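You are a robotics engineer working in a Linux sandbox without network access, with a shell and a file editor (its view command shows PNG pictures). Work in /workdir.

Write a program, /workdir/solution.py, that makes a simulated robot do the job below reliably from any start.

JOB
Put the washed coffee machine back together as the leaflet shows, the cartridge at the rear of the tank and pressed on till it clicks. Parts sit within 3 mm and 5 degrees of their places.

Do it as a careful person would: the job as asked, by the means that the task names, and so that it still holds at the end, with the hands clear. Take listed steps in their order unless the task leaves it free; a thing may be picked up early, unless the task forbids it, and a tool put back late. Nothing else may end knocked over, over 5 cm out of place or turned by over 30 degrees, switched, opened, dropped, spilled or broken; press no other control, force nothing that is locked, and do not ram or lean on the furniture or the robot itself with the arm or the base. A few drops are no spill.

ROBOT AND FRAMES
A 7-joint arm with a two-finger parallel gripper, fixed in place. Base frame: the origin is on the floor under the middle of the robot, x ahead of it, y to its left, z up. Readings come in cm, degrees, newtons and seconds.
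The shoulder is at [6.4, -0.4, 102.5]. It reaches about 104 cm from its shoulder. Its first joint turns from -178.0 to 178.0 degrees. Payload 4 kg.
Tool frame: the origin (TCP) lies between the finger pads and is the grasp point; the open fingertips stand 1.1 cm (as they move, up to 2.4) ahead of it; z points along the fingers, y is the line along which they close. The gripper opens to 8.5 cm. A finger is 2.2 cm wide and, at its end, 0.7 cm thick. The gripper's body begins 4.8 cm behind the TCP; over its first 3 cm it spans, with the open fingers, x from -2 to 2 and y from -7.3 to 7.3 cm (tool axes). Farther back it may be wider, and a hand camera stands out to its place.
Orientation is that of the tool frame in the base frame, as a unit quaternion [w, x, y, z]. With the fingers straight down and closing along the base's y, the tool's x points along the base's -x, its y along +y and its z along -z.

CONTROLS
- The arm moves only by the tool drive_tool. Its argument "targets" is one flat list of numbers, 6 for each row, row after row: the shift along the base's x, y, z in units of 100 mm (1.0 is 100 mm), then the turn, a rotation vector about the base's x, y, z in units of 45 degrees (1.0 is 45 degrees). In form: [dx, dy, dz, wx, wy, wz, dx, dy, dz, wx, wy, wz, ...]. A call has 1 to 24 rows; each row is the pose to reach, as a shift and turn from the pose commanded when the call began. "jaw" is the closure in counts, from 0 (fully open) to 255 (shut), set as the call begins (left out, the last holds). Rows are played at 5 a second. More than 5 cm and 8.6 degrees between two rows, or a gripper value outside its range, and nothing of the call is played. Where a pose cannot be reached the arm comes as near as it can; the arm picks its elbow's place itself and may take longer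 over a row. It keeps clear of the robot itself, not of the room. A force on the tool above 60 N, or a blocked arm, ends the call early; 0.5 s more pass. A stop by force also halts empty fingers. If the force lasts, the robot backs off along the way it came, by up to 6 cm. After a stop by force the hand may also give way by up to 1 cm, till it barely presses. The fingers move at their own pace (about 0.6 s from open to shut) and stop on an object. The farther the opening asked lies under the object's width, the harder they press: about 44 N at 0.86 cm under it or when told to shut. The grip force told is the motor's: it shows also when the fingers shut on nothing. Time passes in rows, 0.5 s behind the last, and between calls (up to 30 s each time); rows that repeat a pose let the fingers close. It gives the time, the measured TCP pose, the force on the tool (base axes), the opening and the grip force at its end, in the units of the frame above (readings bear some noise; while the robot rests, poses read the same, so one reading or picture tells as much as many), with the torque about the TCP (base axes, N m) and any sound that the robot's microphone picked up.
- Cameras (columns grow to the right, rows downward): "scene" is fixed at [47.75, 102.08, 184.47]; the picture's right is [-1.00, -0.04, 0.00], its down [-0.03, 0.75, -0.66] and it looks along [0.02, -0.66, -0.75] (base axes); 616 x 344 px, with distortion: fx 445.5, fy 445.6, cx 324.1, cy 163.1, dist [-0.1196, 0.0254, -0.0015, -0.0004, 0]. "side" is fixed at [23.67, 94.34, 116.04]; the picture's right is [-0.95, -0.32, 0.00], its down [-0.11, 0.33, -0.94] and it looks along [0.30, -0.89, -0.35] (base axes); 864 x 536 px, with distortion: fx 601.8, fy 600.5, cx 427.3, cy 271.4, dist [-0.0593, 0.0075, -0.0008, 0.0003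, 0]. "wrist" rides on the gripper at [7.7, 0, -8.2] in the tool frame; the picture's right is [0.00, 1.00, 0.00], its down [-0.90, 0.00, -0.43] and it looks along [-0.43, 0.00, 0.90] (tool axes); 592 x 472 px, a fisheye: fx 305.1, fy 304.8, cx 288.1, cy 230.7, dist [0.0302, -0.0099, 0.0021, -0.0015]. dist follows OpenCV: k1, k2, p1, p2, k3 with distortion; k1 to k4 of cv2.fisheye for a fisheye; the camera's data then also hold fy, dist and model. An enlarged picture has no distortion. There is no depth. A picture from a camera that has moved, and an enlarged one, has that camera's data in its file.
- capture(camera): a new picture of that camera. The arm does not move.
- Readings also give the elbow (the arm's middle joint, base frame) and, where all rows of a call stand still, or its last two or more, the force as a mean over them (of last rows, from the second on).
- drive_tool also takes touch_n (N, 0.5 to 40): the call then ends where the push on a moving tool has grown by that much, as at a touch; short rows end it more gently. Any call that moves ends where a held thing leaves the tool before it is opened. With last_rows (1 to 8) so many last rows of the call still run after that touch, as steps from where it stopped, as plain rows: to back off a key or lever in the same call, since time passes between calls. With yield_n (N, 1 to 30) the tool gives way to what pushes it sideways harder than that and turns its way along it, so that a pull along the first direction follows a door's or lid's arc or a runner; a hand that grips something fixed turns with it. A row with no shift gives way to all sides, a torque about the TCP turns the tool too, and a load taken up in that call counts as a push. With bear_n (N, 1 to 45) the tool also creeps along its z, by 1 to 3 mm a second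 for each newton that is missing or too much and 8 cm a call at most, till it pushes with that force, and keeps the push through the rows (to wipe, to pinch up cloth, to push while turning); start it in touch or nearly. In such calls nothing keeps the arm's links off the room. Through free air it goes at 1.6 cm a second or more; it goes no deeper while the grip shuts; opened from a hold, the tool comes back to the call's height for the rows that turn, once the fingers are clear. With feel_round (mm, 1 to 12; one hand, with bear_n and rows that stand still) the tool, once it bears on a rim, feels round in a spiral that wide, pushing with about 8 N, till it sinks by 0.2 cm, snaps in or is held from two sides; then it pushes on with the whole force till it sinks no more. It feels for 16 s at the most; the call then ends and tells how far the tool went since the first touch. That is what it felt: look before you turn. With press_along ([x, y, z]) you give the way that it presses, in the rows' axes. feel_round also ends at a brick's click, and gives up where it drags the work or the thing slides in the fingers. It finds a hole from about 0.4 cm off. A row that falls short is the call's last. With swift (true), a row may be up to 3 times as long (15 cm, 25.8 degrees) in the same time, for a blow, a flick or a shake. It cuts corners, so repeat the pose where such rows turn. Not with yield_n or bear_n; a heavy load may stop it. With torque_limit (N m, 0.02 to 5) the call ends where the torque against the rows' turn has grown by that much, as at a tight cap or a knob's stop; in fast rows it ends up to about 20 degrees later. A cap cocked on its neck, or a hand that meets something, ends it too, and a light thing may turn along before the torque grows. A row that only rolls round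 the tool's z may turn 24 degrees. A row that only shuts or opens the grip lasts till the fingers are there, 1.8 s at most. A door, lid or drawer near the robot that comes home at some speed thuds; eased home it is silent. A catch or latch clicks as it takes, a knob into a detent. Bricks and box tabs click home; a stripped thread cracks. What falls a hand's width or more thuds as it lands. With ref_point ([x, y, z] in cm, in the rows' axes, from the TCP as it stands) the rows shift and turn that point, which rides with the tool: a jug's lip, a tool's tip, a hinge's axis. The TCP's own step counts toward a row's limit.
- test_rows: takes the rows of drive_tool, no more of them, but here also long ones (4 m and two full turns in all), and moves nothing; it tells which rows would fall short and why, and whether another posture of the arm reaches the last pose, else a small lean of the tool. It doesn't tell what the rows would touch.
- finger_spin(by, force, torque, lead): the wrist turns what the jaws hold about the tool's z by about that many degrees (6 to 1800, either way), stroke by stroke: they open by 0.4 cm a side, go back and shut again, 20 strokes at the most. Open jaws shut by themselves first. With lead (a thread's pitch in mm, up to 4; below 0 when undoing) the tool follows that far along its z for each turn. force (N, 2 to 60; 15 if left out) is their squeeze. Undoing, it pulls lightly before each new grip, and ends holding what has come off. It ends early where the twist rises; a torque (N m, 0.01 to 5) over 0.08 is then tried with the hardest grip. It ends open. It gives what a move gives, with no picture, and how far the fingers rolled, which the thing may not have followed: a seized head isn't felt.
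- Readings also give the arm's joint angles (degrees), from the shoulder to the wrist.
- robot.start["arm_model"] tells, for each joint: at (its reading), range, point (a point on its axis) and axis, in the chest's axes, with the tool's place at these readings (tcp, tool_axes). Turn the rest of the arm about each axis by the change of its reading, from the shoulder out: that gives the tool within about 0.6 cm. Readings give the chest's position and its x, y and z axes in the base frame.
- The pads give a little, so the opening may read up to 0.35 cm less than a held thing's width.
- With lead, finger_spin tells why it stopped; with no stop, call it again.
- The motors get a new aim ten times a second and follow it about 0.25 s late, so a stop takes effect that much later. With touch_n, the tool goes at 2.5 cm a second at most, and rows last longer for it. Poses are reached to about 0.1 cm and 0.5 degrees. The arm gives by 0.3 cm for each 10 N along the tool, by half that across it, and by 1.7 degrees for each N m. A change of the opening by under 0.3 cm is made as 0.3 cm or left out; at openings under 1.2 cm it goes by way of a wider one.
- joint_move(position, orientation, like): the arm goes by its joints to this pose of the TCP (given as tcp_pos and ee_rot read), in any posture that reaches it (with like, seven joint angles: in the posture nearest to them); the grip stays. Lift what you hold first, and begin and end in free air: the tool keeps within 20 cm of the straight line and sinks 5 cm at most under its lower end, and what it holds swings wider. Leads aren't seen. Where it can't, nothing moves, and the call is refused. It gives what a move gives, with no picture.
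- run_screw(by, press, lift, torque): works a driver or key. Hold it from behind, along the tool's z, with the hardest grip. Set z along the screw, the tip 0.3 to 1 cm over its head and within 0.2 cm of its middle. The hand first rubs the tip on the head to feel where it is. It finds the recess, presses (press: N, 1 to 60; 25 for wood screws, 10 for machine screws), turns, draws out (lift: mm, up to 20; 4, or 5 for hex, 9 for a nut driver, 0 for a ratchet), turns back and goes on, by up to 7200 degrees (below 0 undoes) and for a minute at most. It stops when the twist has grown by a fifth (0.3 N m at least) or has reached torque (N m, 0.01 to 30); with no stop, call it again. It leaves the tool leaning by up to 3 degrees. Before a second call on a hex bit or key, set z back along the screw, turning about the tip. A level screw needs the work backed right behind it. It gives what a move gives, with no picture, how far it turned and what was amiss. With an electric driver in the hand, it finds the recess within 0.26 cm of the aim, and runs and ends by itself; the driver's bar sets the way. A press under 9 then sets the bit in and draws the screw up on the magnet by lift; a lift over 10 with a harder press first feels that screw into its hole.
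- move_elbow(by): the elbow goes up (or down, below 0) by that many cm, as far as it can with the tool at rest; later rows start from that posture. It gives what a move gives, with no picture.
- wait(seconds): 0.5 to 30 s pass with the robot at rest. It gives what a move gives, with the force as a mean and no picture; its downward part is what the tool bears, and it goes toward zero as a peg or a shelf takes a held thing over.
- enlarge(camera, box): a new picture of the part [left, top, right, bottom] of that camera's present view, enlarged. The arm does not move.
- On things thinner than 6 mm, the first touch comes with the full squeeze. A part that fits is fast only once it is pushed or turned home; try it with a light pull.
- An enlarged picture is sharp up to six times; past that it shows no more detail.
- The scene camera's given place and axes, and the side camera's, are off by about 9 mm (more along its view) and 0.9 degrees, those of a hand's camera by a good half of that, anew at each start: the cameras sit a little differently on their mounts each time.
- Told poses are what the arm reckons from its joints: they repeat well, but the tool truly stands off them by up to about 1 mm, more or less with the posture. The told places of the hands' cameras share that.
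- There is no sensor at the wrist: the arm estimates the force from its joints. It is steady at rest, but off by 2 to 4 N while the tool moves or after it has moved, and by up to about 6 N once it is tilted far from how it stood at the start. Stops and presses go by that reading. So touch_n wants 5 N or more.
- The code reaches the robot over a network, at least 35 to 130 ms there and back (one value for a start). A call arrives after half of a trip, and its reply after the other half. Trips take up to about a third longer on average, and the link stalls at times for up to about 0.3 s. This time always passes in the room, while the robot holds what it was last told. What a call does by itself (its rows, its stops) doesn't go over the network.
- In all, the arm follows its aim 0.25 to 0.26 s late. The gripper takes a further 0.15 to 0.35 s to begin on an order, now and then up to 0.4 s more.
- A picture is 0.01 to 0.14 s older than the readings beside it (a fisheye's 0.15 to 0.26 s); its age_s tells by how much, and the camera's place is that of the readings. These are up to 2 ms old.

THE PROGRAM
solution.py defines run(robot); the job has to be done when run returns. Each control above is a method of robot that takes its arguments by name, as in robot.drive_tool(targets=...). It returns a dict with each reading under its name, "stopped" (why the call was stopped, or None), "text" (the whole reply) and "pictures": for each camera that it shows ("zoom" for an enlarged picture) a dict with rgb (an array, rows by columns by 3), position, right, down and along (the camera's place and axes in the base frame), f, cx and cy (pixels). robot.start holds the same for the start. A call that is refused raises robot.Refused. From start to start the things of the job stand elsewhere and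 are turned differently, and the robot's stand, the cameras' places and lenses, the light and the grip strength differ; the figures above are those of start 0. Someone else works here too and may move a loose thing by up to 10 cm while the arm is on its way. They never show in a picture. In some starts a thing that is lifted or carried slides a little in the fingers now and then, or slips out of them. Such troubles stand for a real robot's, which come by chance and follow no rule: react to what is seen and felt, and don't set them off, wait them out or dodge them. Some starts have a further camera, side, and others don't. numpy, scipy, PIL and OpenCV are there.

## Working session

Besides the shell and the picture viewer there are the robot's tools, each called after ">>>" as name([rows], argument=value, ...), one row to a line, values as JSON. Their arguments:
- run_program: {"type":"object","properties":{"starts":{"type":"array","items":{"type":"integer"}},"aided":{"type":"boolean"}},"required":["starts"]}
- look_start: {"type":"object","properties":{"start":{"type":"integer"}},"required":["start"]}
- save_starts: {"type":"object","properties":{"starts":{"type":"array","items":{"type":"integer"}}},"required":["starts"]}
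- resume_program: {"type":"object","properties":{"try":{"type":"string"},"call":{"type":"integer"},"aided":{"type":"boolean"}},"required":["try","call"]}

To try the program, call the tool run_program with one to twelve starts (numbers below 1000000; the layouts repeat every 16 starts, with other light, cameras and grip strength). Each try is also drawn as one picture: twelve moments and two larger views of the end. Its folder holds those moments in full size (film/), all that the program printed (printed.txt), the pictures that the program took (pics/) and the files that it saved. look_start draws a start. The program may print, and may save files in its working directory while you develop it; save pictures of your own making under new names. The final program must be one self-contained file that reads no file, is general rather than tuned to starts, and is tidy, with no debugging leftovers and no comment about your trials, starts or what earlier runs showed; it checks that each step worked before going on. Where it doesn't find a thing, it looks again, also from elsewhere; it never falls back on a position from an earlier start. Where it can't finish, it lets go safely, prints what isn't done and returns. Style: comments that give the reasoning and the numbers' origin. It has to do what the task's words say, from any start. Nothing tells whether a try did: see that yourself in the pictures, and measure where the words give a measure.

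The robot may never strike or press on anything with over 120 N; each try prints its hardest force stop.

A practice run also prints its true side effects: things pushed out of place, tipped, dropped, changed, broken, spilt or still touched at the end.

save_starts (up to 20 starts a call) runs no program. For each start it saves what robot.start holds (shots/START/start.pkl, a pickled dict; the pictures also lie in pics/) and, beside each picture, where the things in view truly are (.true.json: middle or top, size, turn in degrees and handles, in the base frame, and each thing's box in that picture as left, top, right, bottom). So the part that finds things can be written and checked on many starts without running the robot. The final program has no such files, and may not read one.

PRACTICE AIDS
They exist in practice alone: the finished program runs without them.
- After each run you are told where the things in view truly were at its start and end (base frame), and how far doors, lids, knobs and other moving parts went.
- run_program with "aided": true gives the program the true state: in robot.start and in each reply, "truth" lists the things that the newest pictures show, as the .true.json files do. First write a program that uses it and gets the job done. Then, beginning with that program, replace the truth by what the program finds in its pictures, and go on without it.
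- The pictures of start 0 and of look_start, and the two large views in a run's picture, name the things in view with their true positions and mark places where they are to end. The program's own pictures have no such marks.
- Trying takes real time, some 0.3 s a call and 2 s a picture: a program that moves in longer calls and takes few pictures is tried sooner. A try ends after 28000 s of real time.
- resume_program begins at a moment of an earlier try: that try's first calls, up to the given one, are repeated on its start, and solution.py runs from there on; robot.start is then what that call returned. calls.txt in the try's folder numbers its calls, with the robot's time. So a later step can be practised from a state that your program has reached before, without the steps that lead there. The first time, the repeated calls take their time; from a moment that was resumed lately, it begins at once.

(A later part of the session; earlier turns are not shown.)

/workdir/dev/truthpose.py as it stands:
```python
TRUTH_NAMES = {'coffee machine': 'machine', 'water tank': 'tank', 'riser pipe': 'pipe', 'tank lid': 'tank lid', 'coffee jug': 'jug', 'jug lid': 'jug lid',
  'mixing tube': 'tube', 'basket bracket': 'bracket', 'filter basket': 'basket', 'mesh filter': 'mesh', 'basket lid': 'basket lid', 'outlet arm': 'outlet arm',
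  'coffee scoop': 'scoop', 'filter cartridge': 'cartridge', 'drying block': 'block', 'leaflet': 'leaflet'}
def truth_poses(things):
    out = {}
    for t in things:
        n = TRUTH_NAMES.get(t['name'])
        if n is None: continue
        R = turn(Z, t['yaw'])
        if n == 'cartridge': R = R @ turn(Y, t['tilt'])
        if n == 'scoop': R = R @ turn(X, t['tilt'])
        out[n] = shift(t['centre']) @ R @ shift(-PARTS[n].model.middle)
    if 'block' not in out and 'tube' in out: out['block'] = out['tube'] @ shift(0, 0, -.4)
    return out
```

```bash
cd /workdir; cat src/d_arm.py; cat dev/dropper.py; cat dv dvd lg
```

```text
from c_vision import *


# ----------------------------------------------------------------------------------------
# The arm.
# ----------------------------------------------------------------------------------------
class Trouble(Exception):
    """A step didn't go as it should; the message says what was seen or felt."""


class Missing(Trouble):
    """A thing can't be found, so that trying again is of no use."""


# Shoulder to elbow, elbow to wrist and wrist to TCP, from the robot's arm model.
UPPER_ARM, FOREARM, HAND = 42.08, 31.43, 30.95
# The wrist is kept 0.9 cm short of the stretched arm and 2 cm short of the folded one.
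FARTHEST, NEAREST = 72.6, 26.5
# A row may take 5 cm and 8.6 degrees; a call 24 rows.
ROW_CM, ROW_DEGREES, ROWS = 4.0, 7.0, 24
FINGERS_DOWN = turn(X, 180)


def line(a, b, count=20):
    """Poses along the straight way from a to b."""
    spin = rotvec(b @ inv(a))
    return np.array([shift(a[:3, 3] + u * (b - a)[:3, 3]) @ twist(np.r_[0, 0, 0, u * spin]) @ shift(-a[:3, 3]) @ a
                     for u in np.linspace(0, 1, count)])


def paced(way, pace=ROW_CM):
    """Rows along a way of closely spaced poses. It starts and ends with a half step, so that
    corners aren't cut and a held part isn't jerked."""
    turns = Rotation.from_matrix(way[:, :3, :3])
    lengths = np.maximum(np.linalg.norm(np.diff(way[:, :3, 3], axis=0), axis=1) / pace,
                         np.degrees((turns[1:] * turns[:-1].inv()).magnitude()) / ROW_DEGREES) + 1e-6
    gone = np.r_[0, np.cumsum(lengths)]
    count = int(np.ceil(gone[-1]))
    marks = np.r_[(np.arange(count) + 0.5) / count, 1] * gone[-1]
    rows = np.tile(np.eye(4), (len(marks), 1, 1))
    rows[:, :3, :3] = Slerp(gone, turns)(marks).as_matrix()
    rows[:, :3, 3] = np.column_stack([np.interp(marks, gone, way[:, k, 3]) for k in range(3)])
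    return rows


def elbow_up(wrist):
    """For wrist points, from the shoulder: the elbow, the forearm's direction and the elbow's axis."""
    span = np.linalg.norm(wrist, axis=-1, keepdims=True)
    out = wrist / span
    side = unit(np.cross(Z, out))
    ahead = (UPPER_ARM ** 2 - FOREARM ** 2 + span ** 2) / (2 * span)
    elbow = ahead * out + np.sqrt(np.maximum(UPPER_ARM ** 2 - ahead ** 2, 0)) * np.cross(out, side)
    return elbow, unit(wrist - elbow), side


class Arm:
    """Moves the robot and keeps its latest readings."""

    def __init__(self, robot):
        self.robot = robot
        model, self.chest = robot.start['arm_model'], np.array(robot.start['chest position'])
        self.joints = list(zip(self.chest + model['point'], unit(model['axis']), model['at']))
        self.first_pose = frame(self.chest + model['tcp'], *model['tool_axes'])
        self.shoulder = self.chest + [*model['point'][0][:2], model['point'][1][2]]
        self.clicks = 0
        self.note(robot.start)

    def note(self, reply):
        w, x, y, z = reply['ee_rot']
        self.pose = frame(reply['tcp_pos'], *Rotation.from_quat([x, y, z, w]).as_matrix().T)
        self.opening = float(np.clip(reply['gripper_width'], 0, FULL_OPENING))
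        self.force = np.array(reply.get('mean force', reply['contact_force']), float)
        self.angles, self.stopped = np.array(reply['joint angles']), reply['stopped']
        self.clicks += any(word in str(reply.get('heard')) for word in ('snap', 'click'))

    # ------------------------------------------------------------------ reach
    def wrist(self, poses):
        return poses[..., :3, 3] - HAND * poses[..., :3, 2] - self.shoulder

    def posture(self, poses, like=0.0):
        """Tool poses as the arm has them with its elbow up: the wrist's bearing, radius and height
        from the shoulder, and its roll, bend and spin (the last three joints). The arm's limits
        are plain bounds on these, so it can follow any straight line between two postures. Of
        the wrist's two ways to bend, it is the one whose roll is nearer to `like`."""
        x, z, wrist = poses[..., :3, 0], poses[..., :3, 2], self.wrist(poses)
        _, fore, side = elbow_up(wrist)
        hinge = unit(np.cross(fore, z))
        usual = side * np.cos(np.radians(like)) + np.cross(side, fore) * np.sin(np.radians(like))
        hinge = hinge * np.where(np.sum(hinge * usual, -1, keepdims=True) < 0, -1, 1)

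        def angle(a, b, c):
            return np.degrees(np.arctan2(np.sum(a * b, -1), np.sum(a * c, -1)))

        return np.stack([angle(wrist, Y, X), np.linalg.norm(wrist[..., :2], axis=-1), wrist[..., 2],
                         angle(hinge, np.cross(side, fore), side), angle(z, np.cross(hinge, fore), fore),
                         angle(x, hinge, np.cross(z, hinge))], -1)

    def pose_of(self, posture):
        bearing, radius, height, roll, bend, spin = posture
        wrist = radius * radial(bearing) + height * Z
        _, fore, side = elbow_up(wrist)
        hinge = apply(turn(fore, -roll), side)
        z = apply(turn(hinge, bend), fore)
        x = apply(turn(z, -spin), np.cross(z, hinge))
        return frame(self.shoulder + wrist + HAND * z, x, np.cross(z, x), z)

    def angles_for(self, pose, like=0.0):
        """The joint angles of a pose's posture."""
        bearing, _, _, roll, bend, spin = self.posture(pose, like)
        elbow, fore, _ = elbow_up(self.wrist(pose))
        return np.array([bearing, heading((elbow[2], elbow @ radial(bearing))), 0, angle_between(elbow, fore), roll, bend, spin])

    def forward(self, angles):
        """The tool's poses for rows of joint angles."""
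        poses = np.eye(4)
        for (point, axis, at), column in zip(self.joints, angles.T):
            poses = poses @ shift(point) @ np.array([turn(axis, angle - at) for angle in column]) @ shift(-point)
        return poses @ self.first_pose

    def strain(self, poses):
        """What each tool pose costs the arm: 0 if it is easy, infinite if it is out of reach. The
        limits leave room, as the arm moves its elbow and that changes the wrist's angles."""
        _, radius, height, roll, bend, spin = np.moveaxis(self.posture(poses), -1, 0)
        span = np.hypot(radius, height)
        out = np.linalg.norm(poses[..., :2, 3] - self.shoulder[:2], axis=-1)
        cost = 0
        for value, easy, limit in ((span, 67, FARTHEST), (span, 34, NEAREST), (bend, 100, 114), (bend, -25, -90),
                                   (np.abs(bend), 28, 14), (np.abs(roll), 50, 115), (np.abs(spin), 100, 155),
                                   (out, 28, 20), (radius, 28, 20)):
            share = np.maximum((value - easy) / (limit - easy), 0)
            cost = cost + np.where(share > 1, np.inf, 1.5 * share ** 2)
        return cost

    def rise(self, pose, by):
        """A way up from a pose. It draws in as far as the wrist needs to reach, and leans out where
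        the wrist would bend too far. Where it would come straight, at which the arm swings its
        elbow round, the wrist is kept as it is; the hand then swings up by half as much again."""
        if by <= 0:
            return pose[None]
        first = self.posture(pose)
        for stiff in (False, True):
            way = []
            for height in np.linspace(0, by / 1.5 if stiff else by, 8)[1:]:
                up = shift(0, 0, height) @ pose
                _, radius, level = self.posture(up)[:3]
                limits = np.sqrt(np.maximum(np.array([NEAREST + 1, FARTHEST - 0.2]) ** 2 - level ** 2, 20 ** 2))
                inward = self.wrist(up) * [1, 1, 0] * (np.clip(radius, *limits) / radius - 1)
                way.append(np.minimum(self.posture(shift(inward) @ up, first[3]), [999, 999, 999, 999, 114, 999]))
            way = np.array(way)
            if stiff:
                way[:, 3:] = first[3:]
            if (np.min(way[:, 4] * np.sign(first[4])) > min(abs(first[4]), 24) - 1
                    and np.abs(way[:, 3] - first[3]).max() < 45 and np.abs(way[:, 5]).max() < 160):
                break
        return np.array([pose] + [self.pose_of(posture) for posture in way])

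    # ------------------------------------------------------------------ moves
    def drive(self, **arguments):
        try:
            self.note(self.robot.drive_tool(**arguments))
        except self.robot.Refused as refusal:
            raise Trouble(f'a move was refused: {refusal}')

    def play(self, poses, **options):
        """Drives through the poses; tells whether it got to the last. Each call's rows count from
        the measured pose, which takes out what the arm sags under a load."""
        poses = list(poses)
        while poses:
            rows = np.array([np.r_[pose[:3, 3] - self.pose[:3, 3], rotvec(pose @ inv(self.pose))]
                             for pose in poses[:ROWS]])
            # Far round, rotation vectors lie farther apart than the turns they stand for.
            too_far = np.linalg.norm(np.diff(rows[:, 3:], axis=0), axis=1) > 8.3
            count = 1 + np.argmax(too_far) if too_far.any() else len(rows)
            targets = (rows[:count] / np.repeat([10, 45], 3)).ravel().tolist()
            self.drive(targets=targets, **options)
            miss = inv(poses[count - 1]) @ self.pose
            if self.stopped or np.linalg.norm(miss[:3, 3]) > 0.8 or np.linalg.norm(rotvec(miss)) > 1.3:
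                return False
            poses = poses[count:]
        return True

    def glide(self, pose, pace=2.0, **options):
        """Goes straight to a pose nearby and comes to rest there."""
        return self.play([*paced(line(self.pose, pose, 2), pace), pose], **options)

    def open_to(self, opening):
        """Sets the fingers and stands still till they are there (1.4 s, with their delay)."""
        jaw = int(round(255 * np.clip(1 - opening / FULL_OPENING, 0, 1)))
        self.drive(targets=[0.0] * 6 * 5, jaw=jaw)

    def bear(self, force, **options):
        """Presses straight down with that force for 1.6 s."""
        self.drive(targets=[0.0] * 6 * 8, bear_n=force, press_along=[0, 0, -1], **options)

    def swing(self, angles, pose):
        """Goes by the joints, through rows of angles, to the pose that they end at. This is what
        keeps the elbow up. It is split up till joints that turn evenly keep within about a
        centimetre of that way, and so near each chord that the robot needs no detour."""
        way = self.forward(angles)
        ends = way[[0, -1], :3, 3]
        aside = np.linalg.norm(way[:, :3, 3] - np.linspace(*ends, len(way)), axis=1).max()
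        even = self.forward(np.linspace(*angles[[0, -1]], len(way)))
        bent = np.linalg.norm((even - way)[:, :3] * [8, 8, 8, 1], axis=(1, 2)).max() > 1.2
        if len(way) > 4 and (bent or aside > 14 or way[:, 2, 3].min() < ends[:, 2].min() - 3):
            half = len(way) // 2
            return self.swing(angles[:half + 1], way[half]) and self.swing(angles[half:], pose)
        try:
            self.note(self.robot.joint_move(position=pose[:3, 3].tolist(), like=angles[-1].tolist(),
                                            orientation=np.roll(Rotation.from_matrix(pose[:3, :3]).as_quat(), 1).tolist()))
        except self.robot.Refused:
            return self.play(paced(np.array([self.pose, *way[1:-1], pose])))
        return not self.stopped
# dev only: opens the fingers part way through a carry, to practise the recovery
DROP = dict(left=None, count=collections.Counter(), rng=None, log=[])
def _cut(poses, arm):
    pts = np.array([arm.pose[:3, 3]] + [p[:3, 3] for p in poses]); gone = np.cumsum(np.linalg.norm(np.diff(pts, axis=0), axis=1))
    if gone[-1] < DROP['left']: DROP['left'] -= gone[-1]; return None
    return int(np.argmax(gone >= DROP['left'])) + 1
def _drop(arm):
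    DROP['left'] = None; name = JOB.held; model, pose = JOB.in_hand()[0]; w = arm.opening
    DROP['count'][name] += 1
    arm.open_to(w + 0.5); arm.open_to(max(w - 1.2, 0))
    SPY.capture(camera='scene'); SPY.capture(camera='wrist')
    if not SPY.things: return
    t = [t for t in SPY.things.values() if TRUTH_NAMES.get(t['name']) == name][0]; m = apply(pose, model.middle)
    print('DROP', name, 'h %.0f' % (apply(pose, model.points)[:, 2].min() - 74), 'went %.0f' % np.linalg.norm((m - t['centre'])[:2]), 'z %.1f' % (t['centre'][2] - 74), 'tilt', t.get('tilt'), '' if t['name'] in SPY.fresh else 'UNSEEN')
_play, _swing, _travel, _put = Arm.play, Arm.swing, Job.travel, Job.put
def play(self, poses, **o):
    poses = list(poses)
    if DROP.get('on') and DROP['left'] is not None and (k := _cut(poses, self)):
        r = _play(self, poses[:k], **o); _drop(self); return r
    return _play(self, poses, **o)
def swing(self, angles, pose):
    if DROP.get('on') and DROP['left'] is not None:
        way = self.forward(angles); k = _cut(way, self); DROP['on'] = False
        try:
            if k: r = _swing(self, angles[:max(k, 2)], way[max(k, 2) - 1]); _drop(self); return r
            return _swing(self, angles, pose)
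        finally: DROP['on'] = True
    return _swing(self, angles, pose)
def travel(self, *a, **k):
    DROP['on'] = bool(self.held)
    try: return _travel(self, *a, **k)
    finally: DROP['on'] = False; DROP['left'] = None
def put(self, name, to_seat):
    if DROP['rng'] is None: DROP['rng'] = np.random.default_rng(int(abs(SPY.start['pictures']['scene']['position'][0]) * 1000))
    DROP['left'] = DROP['rng'].uniform(6, 50) if DROP['count'][name] < 1 and DROP['rng'].random() < DROP_SHARE else None
    return _put(self, name, to_seat)
Arm.play, Arm.swing, Job.travel, Job.put = play, swing, travel, put
DROP_SHARE = 0.85
#!/bin/sh
cd /workdir && python3 build.py dev/truthpose.py dev/spy.py
#!/bin/sh
cd /workdir && python3 build.py dev/truthpose.py dev/spy.py dev/dropper.py
#!/bin/sh
# lg RUN FROM TO [pattern to drop] : log lines between these calls
awk -v a=$2 -v b=$3 '{n=substr($0,2,4)+0; if (n>=a && n<=b) print}' /workdir/runs/$1/log.txt | grep -Ev "${4:-^$}" | sed 's/stopped in row \([0-9]*\): the force on the tool changed.*/TOUCH@\1/; s/  */ /g' | cut -c1-${W:-190}
```

```bash
cd /workdir; ls -la runs/021_start1004; tail -15 runs/021_start1004/log.txt | cut -c1-220; cat runs/021_start1004/printed.txt | tail; tail -5 runs/021_start1004/calls.txt | cut -c1-300
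```

```text
total 1424
drwxr-xr-x  4 agent agent    4096 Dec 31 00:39 .
drwxr-xr-x 68 agent agent    4096 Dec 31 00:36 ..
-rw-r--r--  1 agent agent    1272 Jan  1  1970 calls.txt
drwxr-xr-x  2 agent agent    4096 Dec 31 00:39 film
-rw-r--r--  1 agent agent 1286180 Jan  1  1970 film.png
-rw-r--r--  1 agent agent   12738 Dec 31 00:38 log.txt
drwxr-xr-x  2 agent agent    4096 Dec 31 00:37 pics
-rw-r--r--  1 agent agent       0 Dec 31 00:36 printed.txt
-rw-r--r--  1 agent agent  130887 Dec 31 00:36 solution.py
[  64   93.0]  > find tank lid
[  64   93.0]   fit tank lid sup 0.75 n 285 moved [-0.21 -0.08 -0.  ] [0.   0.   0.16]
[  64   93.0]   fit tank lid sup 0.26 n 232 moved [ 0.82  0.31 -0.  ] [0.   0.   6.13]
[  64   93.0]   fit tank lid sup 0.15 n 375 moved [ 1.4  -0.28  0.  ] [ 0.    0.   -3.05]
[  64   93.0]   fit tank lid sup 0.27 n 368 moved [-0.57  0.39  0.  ] [ 0.   -0.   -3.72]
[  64   93.0]  < find True tank lid: d[-0.07 -0.08 -0.01] yaw -0.3 tilt 0.0/0 (0.8s)
[  64   93.0]  > find jug
[  64   93.0]   fit jug sup 0.76 n 759 moved [-0.16 -0.    0.  ] [ 0.   -0.    1.06]
[  64   93.0]   fit jug sup 0.65 n 765 moved [-0.26 -0.09  0.  ] [ 0.   -0.    6.23]
[  64   93.0]   fit jug sup 0.65 n 763 moved [-0.01 -0.01  0.  ] [ 0.   -0.    0.35]
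[  64   93.0]   fit jug sup 0.67 n 725 moved [-0.21  0.48  0.  ] [ 0.   -0.    9.93]
[  64   93.0]   fit jug sup 0.67 n 729 moved [-0.05  0.    0.  ] [ 0.  -0.   1.3]
[  64   93.0]   fit jug sup 0.21 n 571 moved [-0.29  0.06  0.  ] [-0.   -0.   -5.69]
[  64   93.0]  < find True jug: d[-0.13 -0.05 -0.05] yaw 0.6 tilt 0.0/0 (1.4s)
[  64   93.0]  > find jug lid
60 89.4 s drive_tool
61 89.5 s enlarge
62 92.2 s joint_move
63 93.0 s drive_tool
64 93.0 s enlarge
```

```bash
cd /workdir; dmesg 2>/dev/null | tail -5; cat /sys/fs/cgroup/memory.events /sys/fs/cgroup/memory.max /sys/fs/cgroup/memory.peak 2>/dev/null; free -m; cat dev/mock.py; cat dev/spy.py
```

```text
               total        used        free      shared  buff/cache   available
Mem:            3984         385        3273          13         555        3598
Swap:              0           0           0
"""mock.py START [fail..] : runs solution.py (dev or final) against a kinematic mock with perfect sight"""
import sys, os, pickle, json, glob, numpy as np, time
from scipy.spatial.transform import Rotation as R
os.makedirs(f'/workdir/tmp/mock{sys.argv[1]}', exist_ok=True); os.chdir(f'/workdir/tmp/mock{sys.argv[1]}')
src = open('/workdir/solution.py').read(); G = {'__name__': 'sol'}
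patch = '''
def fit(views, guesses, others, *a, **k):
    for g in guesses: g.support, g.count = 0.8, 300
def _find(self, name, views, around, radius, rests):
    if name not in TRUE: return False
    self.scene.move(name, TRUE[name] @ inv(self.scene.poses.setdefault(name, TRUE[name]))); self.lost.pop(name, None); return True
Lookout.find = _find
Lookout.tell_ends = lambda self, name: self.ends_told.add(name)
'''
i = src.find('import pickle, time as _time'); src = src + patch if i < 0 else src[:i] + patch + src[i:]
exec(compile(src, 'solution.py', 'exec'), G); exec(open('/workdir/dev/truthpose.py').read(), G)
n = int(sys.argv[1]); th = {}
for f in glob.glob(f'/workdir/shots/{n}/pics/*.true.json'):
    for t in json.load(open(f))['things']: th[t['name']] = t
G['TRUE'] = G['truth_poses'](th.values())
G['TRUE'].update({'leaflet': p for l, p in pickle.load(open('/workdir/dev/leaflets.pkl', 'rb')).items() if l == n % 16})
jobs = []; init = G['Job'].__init__
def init2(s, r): jobs.append(s); init(s, r)
G['Job'].__init__ = init2
class Robot:
    class Refused(Exception): pass
    def __init__(s):
        s.start = pickle.load(open(f'/workdir/shots/{n}/start.pkl', 'rb')); s.p = np.array(s.start['tcp_pos'], float); s.r = R.from_quat(np.roll(s.start['ee_rot'], -1))
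        s.w = 8.5; s.q = s.start['joint angles']; s.t = 0; s.calls = 0; s.pics = 0
    def pose(s): T = np.eye(4); T[:3, :3] = s.r.as_matrix(); T[:3, 3] = s.p; return T
    def reply(s, **k):
        s.calls += 1
        return dict(time_s=s.t, tcp_pos=list(s.p), ee_rot=list(np.roll(s.r.as_quat(), 1)), contact_force=[0, 0, 0], gripper_width=s.w, stopped=None, text='', **{'joint angles': list(s.q)}, **k)
    def drive_tool(s, targets, jaw=None, **o):
        rows = np.reshape(targets, (-1, 6)); assert 1 <= len(rows) <= 24; d = np.diff(np.vstack([np.zeros(6), rows]), axis=0)
        assert np.linalg.norm(d[:, :3], axis=1).max() <= .5 and np.linalg.norm(d[:, 3:], axis=1).max() * 45 <= 8.6, d
        s.p = s.p + rows[-1, :3] * 10; s.r = R.from_rotvec(rows[-1, 3:] * 45, degrees=True) * s.r; s.t += .5 + .2 * len(rows)
        if np.abs(rows).max() > 0: s.q = jobs[0].arm.angles_for(s.pose(), s.q[4])
        if jaw is not None:
            s.w = 8.5 * (1 - jaw / 255); fr = sys._getframe()
            while fr and fr.f_code.co_name not in ('grasp', 'let_go', 'travel'): fr = fr.f_back
            if fr and fr.f_code.co_name == 'grasp': s.w = fr.f_locals['width']
        return s.reply(**({'heard': 'snap'} if o.get('bear_n', 0) > 20 else {}))
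    def joint_move(s, position, orientation, like):
        s.p = np.array(position); s.r = R.from_quat(np.roll(orientation, -1)); s.q = like; s.t += 4; return s.reply()
    def capture(s, camera): return {}
    def enlarge(s, camera, box):
        T = s.pose() @ jobs[0].camera.on_tool; w = s.start['pictures']['wrist']; k = 592 / (box[2] - box[0]); s.pics += 1
        return dict(pictures=dict(zoom=dict(rgb=np.zeros((592, 592, 3), np.uint8), position=T[:3, 3], right=T[:3, 0], down=T[:3, 1], along=T[:3, 2], f=w['f'] * k * .8, cx=(w['cx'] - box[0]) * k, cy=(w['cy'] - box[1]) * k)))
rb = Robot(); t = time.time(); G['run'](rb); print(n, 'calls', rb.calls, 'pics', rb.pics, 'sim', round(rb.t), 'real', round(time.time() - t))
import pickle, time as _time, traceback
np.set_printoptions(suppress=True, precision=2, linewidth=200)
class Spy:
    def __init__(s, r):
        s.r = r; s.start = r.start; s.Refused = r.Refused; s.n = 0; s.t = r.start.get('time_s', 0)
        s.things = {t['name']: t for t in r.start.get('truth', []) or []}; s.fresh = set(); s.log = open('log.txt', 'w'); s.depth = 0
    def say(s, *a):
        _print(f'[{s.n:4d} {s.t:6.1f}]', ' ' * s.depth + ' '.join(str(x) for x in a), file=s.log, flush=True)
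    def __getattr__(s, k):
        f = getattr(s.r, k)
        def g(**kw):
            try: rep = f(**kw)
            except Exception as e:
                s.n += 1; s.say('REFUSED', k, e); raise
            s.n += 1; s.t = rep.get('time_s', s.t)
            if rep.get('truth') and k in ('enlarge', 'capture'):
                s.fresh = {t['name'] for t in rep['truth']}
                for t in rep['truth']: s.things[t['name']] = t
            if k not in ('enlarge', 'capture'):
                o = {a: b for a, b in kw.items() if a not in ('targets', 'position', 'orientation', 'like')}
                snd = [(a, b) for a, b in rep.items() if 'sound' in a or 'hear' in a]
                s.say('.', k[:5], len(kw.get('targets', [])) // 6, o or '', np.array(rep['tcp_pos']), 'F', np.array(rep.get('mean force', rep['contact_force'])), 'w', rep['gripper_width'],
                      'q', np.round(rep['joint angles']).astype(int), rep['stopped'] or '', snd or '')
                if rep.get('heard') and rep['heard'] != 'snap': print('HEARD', s.n, rep['heard'], JOB.held)
            return rep
        return g
SPY = None; JOB = None; SHOTS = []
def errors(names):
    out = []
    tp = truth_poses([t for n, t in SPY.things.items() if n in SPY.fresh])
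    for n in names:
        pose = JOB.in_hand()[0][1] if n == JOB.held else JOB.scene.poses.get(n)
        if pose is None or n not in tp or n in ('leaflet', 'block'): continue
        m = PARTS[n].model; t = [t for t in SPY.things.values() if TRUTH_NAMES.get(t['name']) == n][0]
        d = apply(pose, m.middle + (n == 'machine') * np.array([0, 0.2, -0.125])) - t['centre']; k = PARTS[n].turns
        yaw = (heading(pose[:3, 0]) - t['yaw'] + 180 / k) % (360 / k) - 180 / k if k else 0
        out.append(f"{n}: d{d} yaw {yaw:.1f} tilt {angle_between(pose[:3, 2], Z):.1f}/{t.get('tilt', 0)}")
    return '; '.join(out)
def state():
    return dict(poses={k: v.copy() for k, v in JOB.scene.poses.items()}, bases=dict(JOB.scene.bases), table=JOB.scene.table.copy(), mount=JOB.camera.mount.copy(), held=JOB.held, grip=JOB.grip,
                width=JOB.width, lost=dict(JOB.lost), n=SPY.n, t=SPY.t, tool=JOB.arm.pose, angles=JOB.arm.angles, opening=JOB.arm.opening,
                extra={k: copy.deepcopy(v) for k, v in vars(JOB).items() if k not in ('arm', 'scene', 'camera', 'held', 'grip', 'width', 'lost')}, things=dict(SPY.things), fresh=set(SPY.fresh))
def traced(cls, name, after=None, keep=False):
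    f = getattr(cls, name)
    def g(self, *a, **kw):
        SPY.say('>', name, *[x for x in a if isinstance(x, str)]); SPY.depth += 1; t = _time.process_time()
        if keep: SHOTS.append(dict(kind='state', what=name, args=[x for x in a if isinstance(x, str)], **state()))
        try: r = f(self, *a, **kw)
        except Exception as e:
            SPY.depth -= 1; SPY.say('<!', name, repr(e)); raise
        SPY.depth -= 1
        if after: SPY.say('<', name, after(self, r, *a), f'({_time.process_time() - t:.1f}s)')
        return r
    setattr(cls, name, g)
def describe(pl):
    out = []
    for st, g in pl.path:
        w = st.cost[:, g].argmin(); T = st.tool(w, g)
        out.append(f"{st.base or 't'}[{angle_between(T[:3,2],-Z):.0f}{'r%d'%st.ways[w][1] if st.ways[w][1] else ''}{'f%.1f'%st.ways[w][2] if st.ways[w][2] else ''} c{st.cost[w,g]:.1f}]")
    gs = [g for _, g in pl.path[::2]]
    return ' '.join(out) + ' grips ' + ' '.join(f'{apply(pl.grips[g],(0,0,fingertip(pl.widths[g])))}a{heading(pl.grips[g][:3,1]):.0f}w{pl.widths[g]:.1f}/c{pl.costs[g]:.1f}' for g in gs)
_fit = fit
def fit(views, guesses, others, *a, **kw):
    before = [g.pose.copy() for g in guesses]
    _fit(views, guesses, others, *a, **kw)
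    names = {id(p.model): n for n, p in PARTS.items()}
    for g, b in zip(guesses, before):
        m = g.bodies[0][0]
        SPY.say('fit', names.get(id(m)), f'sup {g.support:.2f} n {g.count} moved', apply(g.pose, m.middle) - apply(b, m.middle), rotvec(g.pose @ inv(b)))
_view = Camera.view
def view(self, *a):
    v = _view(self, *a)
    if SHOTS and 'after' not in SHOTS[-1]: pass
    SHOTS.append(dict(state(), kind='view', jpg=cv2.imencode('.png', v.rgb)[1], told=v.told, f=v.f, centre=v.centre))
    SPY.say('view', SPY.n); return v
Camera.view = view
_init = Job.__init__
def init(self, robot):
    global JOB
    JOB = self; _init(self, robot)
Job.__init__ = init
traced(Planner, 'next_step', lambda s, r, *a: describe(s))
traced(Job, 'survey', lambda s, r: 'mount ' + str(s.camera.mount[:3, 3]) + str(rotvec(s.camera.mount)) + f' h {s.scene.height:.2f} lost {list(s.lost)}')
for _n in ('take', 'put'): traced(Job, _n, lambda s, r, n, *a: errors([n, 'machine']), True)
for _n in ('refit', 'line_up', 'measure', 'sits', 'tell_ends', 'find', 'find_in_holder', 'settle'): traced(Job, _n, lambda s, r, n, *a: f'{r} ' + errors(dict.fromkeys([n, PARTS[n].carrier] if s.held == n else [n])))
traced(Job, 'refit_held', lambda s, r, *a: f'{r} ' + errors([s.held]))
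for _n in ('lower', 'press'): traced(Job, _n, lambda s, r, *a: r)
for _n in ('travel', 'calibrate', 'let_go', 'review', 'straighten'): traced(Job, _n)
def verdict():
    """true end places against the seats (needs aided)"""
    if not SPY.things: return ''
    for cam in ('wrist', 'scene'): SPY.capture(camera=cam)
    T = {TRUTH_NAMES.get(k): t for k, t in SPY.things.items()}
    m = T['machine']; M = shift(m['centre']) @ turn(Z, m['yaw']) @ shift(-PARTS['machine'].model.middle - [0, 0.2, -0.125]); out = []
    for n in ORDER:
        p = PARTS[n]; t = T.get(n)
        if t is None: out.append(n + ' ?'); continue
        d = apply(inv(M), t['centre']) - apply(p.seat, p.model.middle); k = p.turns
        yaw = (t['yaw'] - m['yaw'] + 180 / k) % (360 / k) - 180 / k if k else 0
        if np.linalg.norm(d) > 0.22 or abs(yaw) > 2.5 or t.get('tilt', 0) > 2: out.append(f"{n} {d} yaw {yaw:.0f} tilt {t.get('tilt')}")
    return 'OFF: ' + '; '.join(out)
_print = print
def print(*a):
    if SPY: SPY.say('PRINT', *a)
    _print(f'[{SPY.n}]' if SPY else '', *a)
_run = run
def run(robot):
    global SPY
    SPY = Spy(robot)
    try:
        if 'RESUME' in globals():
            first = pickle.loads(RESUME); SPY.start = first['start']; st = first['state']; SPY.n = st['n']; SPY.things = st['things']
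            def survey(self):
                self.arm.note(SPY.drive_tool(targets=[0.0] * 6)); self.scene.poses, self.scene.bases = st['poses'], st['bases']; self.scene.table[:] = st['table']; self.camera.mount = st['mount']
                self.held, self.grip, self.width, self.lost = st['held'], st['grip'], st['width'], st['lost']; vars(self).update(st['extra'])
            Job.survey = survey
        _run(SPY)
    except Exception:
        SPY.say(traceback.format_exc()); print(traceback.format_exc()[-400:])
    finally:
        if JOB is not None and hasattr(JOB, 'lost'): SHOTS.append(dict(kind='state', what='end', args=[], **state()))
        pickle.dump(dict(shots=SHOTS, start={k: v for k, v in SPY.start.items()}), open('shots.pkl', 'wb'))
        try: print(verdict())
        except Exception as e: print('verdict', repr(e))
        print('calls', SPY.n, 'time', SPY.t, 'cpu', round(_time.process_time()))
```

```bash
cd /workdir; cat src/c_vision.py
```

```text
from b_parts import *


# ----------------------------------------------------------------------------------------
# Pictures.
# ----------------------------------------------------------------------------------------
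def camera_pose(picture):
    return frame(picture['position'], picture['right'], picture['down'], picture['along'])


def lens_pixels(picture, points):
    """Where points, given in the camera's frame, fall in a picture that has lens distortion."""
    matrix = np.array([[picture['f'], 0, picture['cx']], [0, picture['fy'], picture['cy']], [0, 0, 1]])
    project = cv2.fisheye.projectPoints if picture['model'] == 'fisheye' else cv2.projectPoints
    points = np.ascontiguousarray(points, float).reshape(-1, 1, 3)
    return project(points, np.zeros(3), np.zeros(3), matrix, np.array(picture['dist'], float))[0][:, 0]


def sample(image, uv):
    """The image's values at the pixel positions in an array of rows by columns by 2."""
    uv = uv.astype(np.float32)
    return cv2.remap(image, uv[..., 0], uv[..., 1], cv2.INTER_LINEAR, borderMode=cv2.BORDER_REPLICATE)


def tones(rgb):
    """Log brightness, redness and blueness. A change of light or exposure only shifts these."""
    r, g, b = np.moveaxis(np.log(cv2.GaussianBlur(rgb.astype(np.float32), (0, 0), 1.0) + 8), -1, 0)
    return np.stack([(r + g + b) / 3, r - g, b - g], -1)


# How much the bare table varies in those three within a picture.
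TABLE_SPREAD = np.array([0.22, 0.025, 0.035], np.float32)


def table_likeness(tone, table):
    return np.exp(-0.5 * np.sum(((tone - table) / TABLE_SPREAD) ** 2, -1))


def table_tone(tone):
    """The commonest of the light ones among these tones: the floor and most parts are darker."""
    tone = tone[::len(tone) // 600 + 1]
    tone = tone[tone[:, 0] > np.percentile(tone[:, 0], 85) - 0.5]
    like = table_likeness(tone[:, None], tone)
    weights = like[like.sum(1).argmax()]
    return weights @ tone / weights.sum()


def find_table(pictures):
    """The table's frame: the rectangle of its size that covers most of what has its colour.
    That is the commonest light colour round the spot that the scene camera is aimed at."""
    span = np.arange(-170, 171.0)
    x, y = np.meshgrid(span, span)
    ground = np.stack([x, y, np.full_like(x, TABLE_HEIGHT)], -1)
    _, _, sight, eye = camera_pose(pictures['scene'])[:3].T
    aimed_at = np.linalg.norm(ground - eye - sight * (TABLE_HEIGHT - eye[2]) / sight[2], axis=-1) < 35
    evidence = np.zeros(x.shape, np.float32)
    for picture in (pictures['scene'], pictures['wrist']):
        local = apply(inv(camera_pose(picture)), ground)
        uv = lens_pixels(picture, local).reshape(*x.shape, 2)
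        seen = (local[..., 2] > 0.6 * np.linalg.norm(local, axis=-1)) & np.all(
            (uv > 0) & (uv < picture['rgb'].shape[1::-1]), -1)
        if seen[aimed_at].mean() > 0.25:
            tone = sample(tones(picture['rgb']), uv)
            # Things hide parts of the table, so another colour tells less than its own does.
            evidence += seen * (table_likeness(tone, table_tone(tone[seen & aimed_at])) - 0.15)
    best = (-np.inf, None)
    for yaw in range(0, 180, 2):
        turned = cv2.getRotationMatrix2D((170, 170), yaw, 1)
        cover = cv2.blur(cv2.warpAffine(evidence, turned, x.shape), tuple(2 * TABLE_HALF.astype(int) + 1))
        _, score, _, spot = cv2.minMaxLoc(cover)
        if score > best[0]:
            middle = cv2.invertAffineTransform(turned) @ [*spot, 1] - 170
            best = (score, shift(*middle, TABLE_HEIGHT) @ turn(Z, yaw))
    table = best[1]
    return table if table[:2, 1] @ table[:2, 3] > 0 else table @ turn(Z, 180)


class Camera:
    """The wrist camera. `mount` is how it truly sits against its told pose; see `fit`."""

    def __init__(self, robot, tool, table):
        self.robot, self.lens, self.table = robot, robot.start['pictures']['wrist'], table
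        self.on_tool = inv(tool) @ camera_pose(self.lens)
        self.mount = np.eye(4)

    def view(self, tool, opening, middle, radius):
        """An enlarged picture of the ball round `middle`, as far as the camera sees it."""
        local = apply(inv(tool @ self.on_tool), middle)
        size = np.array(self.lens['rgb'].shape[1::-1])
        half = np.clip(self.lens['f'] * np.arctan2(radius, np.linalg.norm(local)), 45, size[1] / 2 - 1)
        centre = np.clip(lens_pixels(self.lens, local)[0], half, size - half)
        box = [int(v) for v in (*(centre - half), *(centre + half))]
        picture = self.robot.enlarge(camera='wrist', box=box)['pictures']['zoom']
        return View(picture, self, tool, opening)


class View:
    """A picture without distortion, with the pose and opening that the hand had."""

    def __init__(self, picture, camera, tool, opening):
        self.rgb, self.camera, self.tool, self.maps = picture['rgb'], camera, tool, {}
        # The camera's told place is off against the TCP's by a millimetre or two that doesn't turn
        # with the hand, so it is reckoned from the TCP.
        self.told, self.f = camera_pose(picture), picture['f']
        self.told[:3, 3] = apply(tool, camera.on_tool[:3, 3])
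        self.centre = np.array([picture['cx'], picture['cy']])
        self.size = np.array(self.rgb.shape[1::-1])
        self.fingers = finger_model(round(opening, 1))

    @property
    def pose(self):
        return self.told @ self.camera.mount

    def light(self):
        """Log brightness makes edges in shade and in light alike; the offset holds the grain down."""
        return np.log(self.rgb.astype(np.float32) / 255 + 0.12)

    def tone(self):
        """The picture's tones less those of the table in it."""
        tone = tones(self.rgb)
        uv = np.stack(np.meshgrid(*[np.arange(4, size, 8) for size in self.size]), -1).reshape(-1, 2)
        table = self.camera.table
        spots = apply(inv(table), self.point_at(uv, table[2, 3]))
        uv = uv[np.all(np.abs(spots[:, :2]) < TABLE_HALF, 1)] if np.mean(np.abs(spots[:, :2]) < TABLE_HALF) > 0.6 else uv
        return tone - table_tone(tone[uv[:, 1], uv[:, 0]]).astype(np.float32)

    def point_at(self, uv, height):
        """Where the rays through these pixels reach that height."""
        pose = self.pose
        rays = (uv - self.centre) / self.f @ pose[:3, :2].T + pose[:3, 2]
        return pose[:3, 3] + rays * (height - pose[2, 3]) / np.minimum(rays[..., 2:], -1e-3)

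    def nears(self, body, more=0.0):
        """Whether the ball round a body, made larger by `more`, reaches into the picture."""
        middle = apply(body[1], body[0].middle)
        scale = self.scale(middle)
        off = np.abs(self.pixels(middle) - self.size / 2) - self.size / 2
        return scale < self.f / 3 and off.max() < (body[0].reach + more) * scale

    def pixels(self, points):
        local = apply(inv(self.pose), points)
        return local[..., :2] / np.maximum(local[..., 2:], 1e-3) * self.f + self.centre

    def scale(self, point):
        """Pixels to a centimetre at that point."""
        return self.f / max(apply(inv(self.pose), point)[2], 1e-3)

    def shows(self, points, bodies=()):
        """Which points are in the picture, and behind neither a finger nor a body (model, pose)."""
        uv = self.pixels(points)
        seen = np.all((uv > 3) & (uv < self.size - 4), 1)
        for model, pose in [(self.fingers, self.tool), *bodies]:
            back = inv(pose)
            seen[seen] = ~model.hides(apply(back, self.pose[:3, 3]), apply(back, points[seen]))
        return seen

    def edges(self, body, others):
        """The body's visible edges, a point every 5 pixels: points and directions in its own frame."""
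        model, pose = body
        middle = apply(pose, model.middle)
        contour = model.contour(apply(inv(pose), self.pose[:3, 3]), max(5 / self.scale(middle), model.reach / 60))
        seen = self.shows(apply(pose, contour['points']), [other for other in others if other is not body])
        return {key: value[seen] for key, value in contour.items()}

    def steps_across(self, uv, normals, reach):
        """The six strongest steps in colour along each normal: where (pixels), and how clear (0 to 1)."""
        offsets = np.arange(-reach, reach + 1.0)
        lines = uv[:, None] + offsets[:, None] * normals[:, None]
        beside = normals[:, None, ::-1] * [-1, 1]
        profile = sum(sample(self.light, lines + k * beside) for k in range(-2, 3)) / 5
        slope = np.linalg.norm(gaussian_filter1d(profile, 0.9, axis=1, order=1), axis=2)
        a, b, c = slope[:, :-2], slope[:, 1:-1], slope[:, 2:]
        peaks = np.where((b > a) & (b >= c), b, 0)
        places = offsets[1:-1] + np.clip(0.5 * (a - c) / np.minimum(a - 2 * b + c, -1e-9), -0.5, 0.5)
        best = np.argsort(-peaks, 1)[:, :6]
        return np.take_along_axis(places, best, 1), np.take_along_axis(peaks, best, 1)


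# ----------------------------------------------------------------------------------------
# Fitting a model's edges to pictures.
# ----------------------------------------------------------------------------------------
# The slope of log brightness, per pixel, at which an edge counts half: twice that of the grain.
FAINT_EDGE = 0.03
# A thing that is there has 0.6 to 0.9 of its edges borne out, a wrong guess mostly under 0.45.
GOOD, SURE, SEEN = 0.68, 0.58, 0.45


class Guess:
    """Bodies (model, pose) that move as one, and how far they may be off: `give` holds cm and
    degrees along and about the axes of the frame `about`. `fit` corrects the poses, and sets
    `support` to the share of their edges that the pictures bear out."""

    def __init__(self, bodies, give, about):
        self.bodies, self.give, self.about = list(bodies), np.array(give, float), about
        self.motion, self.support, self.count = np.eye(4), 0.0, 0

    @property
    def pose(self):
        return self.bodies[0][1]

    def move(self, motion):
        self.bodies = [(model, motion @ pose) for model, pose in self.bodies]
        self.about, self.motion = motion @ self.about, motion @ self.motion


def fit(views, guesses, others, spread=0.5, calibrate=False):
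    """Moves the guesses till their edges lie on those in the pictures; `others` may hide them.
    `spread` is how far from its model edge a picture edge is looked for at first (cm). With
    `calibrate`, which takes views from several sides, the camera's mount and the height that
    all the guesses stand at are corrected too."""
    camera = views[0].camera
    # The mount is said to be off by about 0.5 cm and 0.5 degrees.
    give = np.concatenate([guess.give for guess in guesses] + [calibrate * np.r_[[0.6] * 6, 2.0]])
    weights, total = 1 / np.maximum(give, 1e-4) ** 2, np.zeros(len(give))
    for step, width in enumerate(np.geomspace(spread, 0.04, 4 + int(4 * spread ** 0.5 * (1 + calibrate)))):
        if step % 2 == 0:
            bodies = [body for guess in guesses for body in guess.bodies] + others
            edges = [(view, g, b, view.edges(body, bodies)) for view in views
                     for g, guess in enumerate(guesses) for b, body in enumerate(guess.bodies) if view.nears(body)]
        rows = []
        for view, g, b, edge in edges:
            if len(edge['points']) > 3:
                own, common, *found = edge_rows(view, guesses[g].bodies[b][1], edge, guesses[g].about, width)
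                slopes = np.zeros((len(own), len(give)))
                slopes[:, 6 * g:6 * g + 6], slopes[:, -7:] = own, common
                rows.append((slopes, *found, np.full(len(own), g)))
        if not rows:
            return
        slopes, offsets, strength, widths, owner = (np.concatenate(column) for column in zip(*rows))
        clear = strength ** 2 / (strength ** 2 + FAINT_EDGE ** 2)
        change = np.zeros(len(give))
        for _ in range(4):
            # Each point weighs the steps near it, strong ones more, against having no edge at all.
            nearness = np.exp(-0.5 * ((offsets - (slopes @ change)[:, None]) / widths[:, None]) ** 2)
            belief = clear * (1 + np.minimum(strength / 0.1, 2)) * nearness
            belief /= belief.sum(1, keepdims=True) + 0.15
            # Neighbouring points share their errors, so ten of them count as one.
            weighted = slopes.T / widths ** 2 / 10
            change = np.linalg.solve(weighted * belief.sum(1) @ slopes + np.diag(weights),
                                     weighted @ np.sum(belief * offsets, 1) - weights * total)
        total += change
        borne_out = np.max(clear * nearness ** 0.5, 1)
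        for g, guess in enumerate(guesses):
            guess.move(shift(0, 0, change[-1]) @ guess.about @ twist(change[6 * g:6 * g + 6]) @ inv(guess.about))
            guess.count = np.sum(owner == g)
            # A few points prove little: ten without an edge are counted in.
            guess.support = borne_out[owner == g].sum() / (guess.count + 10)
        if calibrate:
            camera.mount = camera.mount @ twist(change[-7:-1])


def refine(views, guess, others, spread):
    """The best of several fits of a guess. The first keeps to the nearest edges, as a wide search
    may slide onto a neighbouring line; the others have to do clearly better. While the fit is
    poor, more are begun to either side along each way that the guess may give."""
    steps = [sign * 1.5 * guess.give * axis for axis in np.eye(6)[guess.give > 0.1] for sign in (-1, 1)]
    best = None
    for count, (step, width) in enumerate([(np.zeros(6), 0.12), (np.zeros(6), spread)] + [(s, 0.25) for s in steps]):
        if count > 1 and best.support > GOOD:
            break
        trial = copy.copy(guess)
        trial.move(guess.about @ twist(step) @ inv(guess.about))
        fit(views, [trial], others, width)
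        if best is None or trial.support > best.support + 0.03:
            best = trial
    return best


def edge_rows(view, pose, edge, about, width):
    """For each edge point: how it moves across its edge with its body's pose, and with the mount
    and the height; the steps found across it (cm), their strengths, and the width they count in."""
    points = apply(pose, edge['points'])
    uv = view.pixels(points)
    tangent = unit(view.pixels(points + 0.01 * edge['tangent'] @ pose[:3, :3].T) - uv)
    normals = tangent[:, ::-1] * [-1, 1]
    local = apply(inv(view.pose), points)
    scale = view.f / local[:, 2]
    offsets, strength = view.steps_across(uv, normals, min(int(3 * width * scale.mean()) + 4, 120))
    across = np.column_stack([normals, -np.sum(normals * local[:, :2], 1) / local[:, 2]])
    turned = across @ (inv(about) @ view.pose)[:3, :3].T
    own = np.hstack([turned, np.radians(np.cross(apply(inv(about), points), turned))])
    common = np.column_stack([-across, -np.radians(np.cross(local, across)), across @ view.pose[2, :3]])
    return own, common, offsets / scale[:, None], strength, np.maximum(width, 1 / scale)


# ----------------------------------------------------------------------------------------
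# Searching pictures for a part.
# ----------------------------------------------------------------------------------------
# The parts' colours as ranges of the three tones less the table's, from pictures in varied light.
COLOURS = {
    'dark': [(-9, -0.6), (-0.09, 0.02), (-0.02, 0.2)],
    'brown': [(-9, -0.5), (0.08, 0.55), (-0.4, 0.02)],
    'gold': [(-9, 9), (0.05, 0.7), (-9, -0.45)],
    'red': [(-1.5, 9), (0.22, 9), (-0.15, 0.15)],
    'blue': [(-1.5, 9), (-9, -0.16), (0.2, 9)],
    'teal': [(-1.1, -0.3), (-0.25, -0.06), (0.03, 0.2)],
    'glass': [(-0.7, -0.1), (-0.14, -0.03), (0.0, 0.08)],
    'steel': [(-0.9, 9), (-0.06, 0.005), (0.025, 0.13)],
    'white': [(-0.7, 9), (-0.035, 0.005), (0.025, 0.08)],
    'paper': [(-1.5, 9), (-0.06, 0.03), (0.025, 0.13)],
}
DIRECTIONS = 8
# A search covers tiles of this many cells to either side; a cell is a 22nd of the part's reach.
TILE = 20


def colour_match(tone, colour):
    """1 inside the colour's ranges, falling to 0 a little outside them."""
    low, high = np.array(COLOURS[colour], np.float32).T
    outside = np.maximum(low - tone, tone - high) / np.array([0.25, 0.03, 0.02], np.float32)
    return np.clip(1 - outside.max(-1), 0, 1)


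def colour_support(views, body, others):
    """The share of the body's visible surface that has its colour in the pictures."""
    model, pose = body
    points, face = model.surface(300)
    points, matches = apply(pose, points), [np.zeros(3)]
    for view in filter(lambda view: view.nears(body), views):
        seen = model.facing(apply(inv(pose), view.pose[:3, 3]))[face]
        seen[seen] = view.shows(points[seen], [body, *others])
        tone = sample(view.tone, view.pixels(points)[None])[0]
        matches += [colour_match(tone[seen & (model.colours[face] == colour)], colour)
                    for colour in set(model.colours)]
    return float(np.concatenate(matches).mean())


def feature_maps(view, level):
    """The picture, shrunk by 2 ** (level / 2), as maps of how well each spot suits an edge of
    each direction, each colour, and the lack of each colour (0 to 100)."""
    if level not in view.maps:
        size = tuple(np.round(view.size / 2 ** (level / 2)).astype(int))
        light = cv2.resize(view.light, size, interpolation=cv2.INTER_AREA)
        gx, gy = (cv2.Sobel(light, cv2.CV_32F, *order) / 8 for order in ((1, 0), (0, 1)))
        power = np.sum(gx ** 2 + gy ** 2, -1)
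        maps = []
        for angle in np.arange(DIRECTIONS) * np.pi / DIRECTIONS:
            share = np.sum((gx * np.cos(angle) + gy * np.sin(angle)) ** 2, -1) / (power + 1e-9)
            edge = cv2.dilate(share ** 3 * power / (power + (1.5 * FAINT_EDGE) ** 2), np.ones((3, 3)))
            # Where there are edges all round, as in print, one more means little.
            maps.append(edge - 0.5 * cv2.blur(edge, (15, 15)))
        tone = cv2.resize(view.tone, size, interpolation=cv2.INTER_AREA)
        colours = [colour_match(tone, colour) for colour in COLOURS]
        maps = (100 * np.clip(maps + colours + [1 - colour for colour in colours], 0, 1)).astype(np.uint8)
        view.maps[level] = np.pad(maps, ((0, 0), (2 * TILE + 1,) * 2, (2 * TILE + 1,) * 2), constant_values=20)
    return view.maps[level]


@functools.lru_cache(maxsize=None)
def template(model, direction):
    """A model as seen from a direction: 64 edge points, their directions, and 48 points for
    colour with their maps' numbers, the last 16 of them just outside the outline."""
    eye = model.middle + 6 * model.reach * unit(direction)
    contour = model.contour(eye, model.reach / 25)
    points, face = model.surface(400)
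    seen = model.facing(eye)[face] & ~model.hides(eye, points)
    beside = contour['points'] + contour['out'] * model.reach / 8
    free = ~model.hides(eye, beside + model.reach * unit(beside - eye) * 2)

    def evenly(among, count):
        return np.flatnonzero(among)[np.linspace(0, np.sum(among) - 1, count).astype(int)]

    edge, inside, outside = evenly(np.ones(len(free)), 64), evenly(seen, 32), evenly(free, 16)
    maps = [DIRECTIONS + list(COLOURS).index(model.colours[f]) for f in np.r_[face[inside], contour['face'][outside]]]
    return (contour['points'][edge], contour['tangent'][edge], np.concatenate([points[inside], beside[outside]]),
            np.array(maps) + len(COLOURS) * (np.arange(48) >= 32))


def match_tile(view, model, poses, cell):
    """Slides the pictures of a model at these poses over a tile. Returns the best score and pose."""
    middle = apply(poses[0], model.middle)
    level = max(0, round(2 * np.log2(cell * view.scale(middle))))
    maps, zoom = feature_maps(view, level), 2 ** (level / 2)
    sights = np.einsum('nji,j->ni', poses[:, :3, :3], unit(view.pose[:3, 3] - middle))
    points, tangents, spots, spot_maps = (np.array(column) for column in zip(
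        *[template(model, tuple(np.round(3 * sight))) for sight in sights]))

    def pixels(local):
        return view.pixels(local @ poses[:, :3, :3].transpose(0, 2, 1) + poses[:, None, :3, 3])

    run = pixels(points + 0.01 * tangents) - pixels(points)
    edge_maps = np.round(np.arctan2(run[..., 0], -run[..., 1]) / np.pi * DIRECTIONS).astype(int) % DIRECTIONS
    windows = np.lib.stride_tricks.sliding_window_view(maps, (2 * TILE + 1,) * 2, axis=(1, 2))
    corner = np.round((pixels(np.concatenate([points, spots], 1)) + 0.5) / zoom + TILE + 0.5).astype(int)
    corner = np.clip(corner, 0, np.array(windows.shape[2:0:-1]) - 1)
    scores = windows[np.hstack([edge_maps, spot_maps]), corner[..., 1], corner[..., 0]].sum(1, dtype=np.uint16)
    best, row, column = np.unravel_index(scores.argmax(), scores.shape)
    found = view.point_at(view.pixels(middle) + zoom * (np.array([column, row]) - TILE), middle[2])
    return scores.max() / 100 / corner.shape[1], shift(found - middle) @ poses[best]


def search(views, part, rests, around, radius, table):
    """Rough poses of a part resting on the table within the radius, the best first."""
    model = part.model
    cell = max(model.reach / 22, 0.17)
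    pitch = 1.8 * TILE * cell
    span = np.arange(-np.ceil(radius / pitch - 0.5), np.ceil(radius / pitch - 0.5) + 1) * pitch
    found = []
    for rest in rests:
        # Turning an upright part by a turn that leaves it the same shows nothing new.
        turns = part.turns if abs(rest[2, 2]) > 0.99 else 1
        turned = np.array([turn(Z, yaw) @ rest for yaw in (np.arange(0, 360 / turns, 7.5) if turns else [0])])
        for x, y in itertools.product(span, span):
            spot = apply(inv(table), around)[:2] + (x, y)
            if np.hypot(x, y) < radius + pitch / 2 and np.all(np.abs(spot) < TABLE_HALF + pitch / 4):
                poses = shift(apply(table, (*spot, 0))) @ turned
                middle = apply(poses[0], model.middle)
                found += [match_tile(view, model, poses, cell) for view in views
                          if view.nears((model, poses[0]), pitch / 2 - model.reach)
                          and view.scale(middle) * cell > 0.7]
    return [pose for _, pose in sorted(found, key=lambda match: -match[0])]
```

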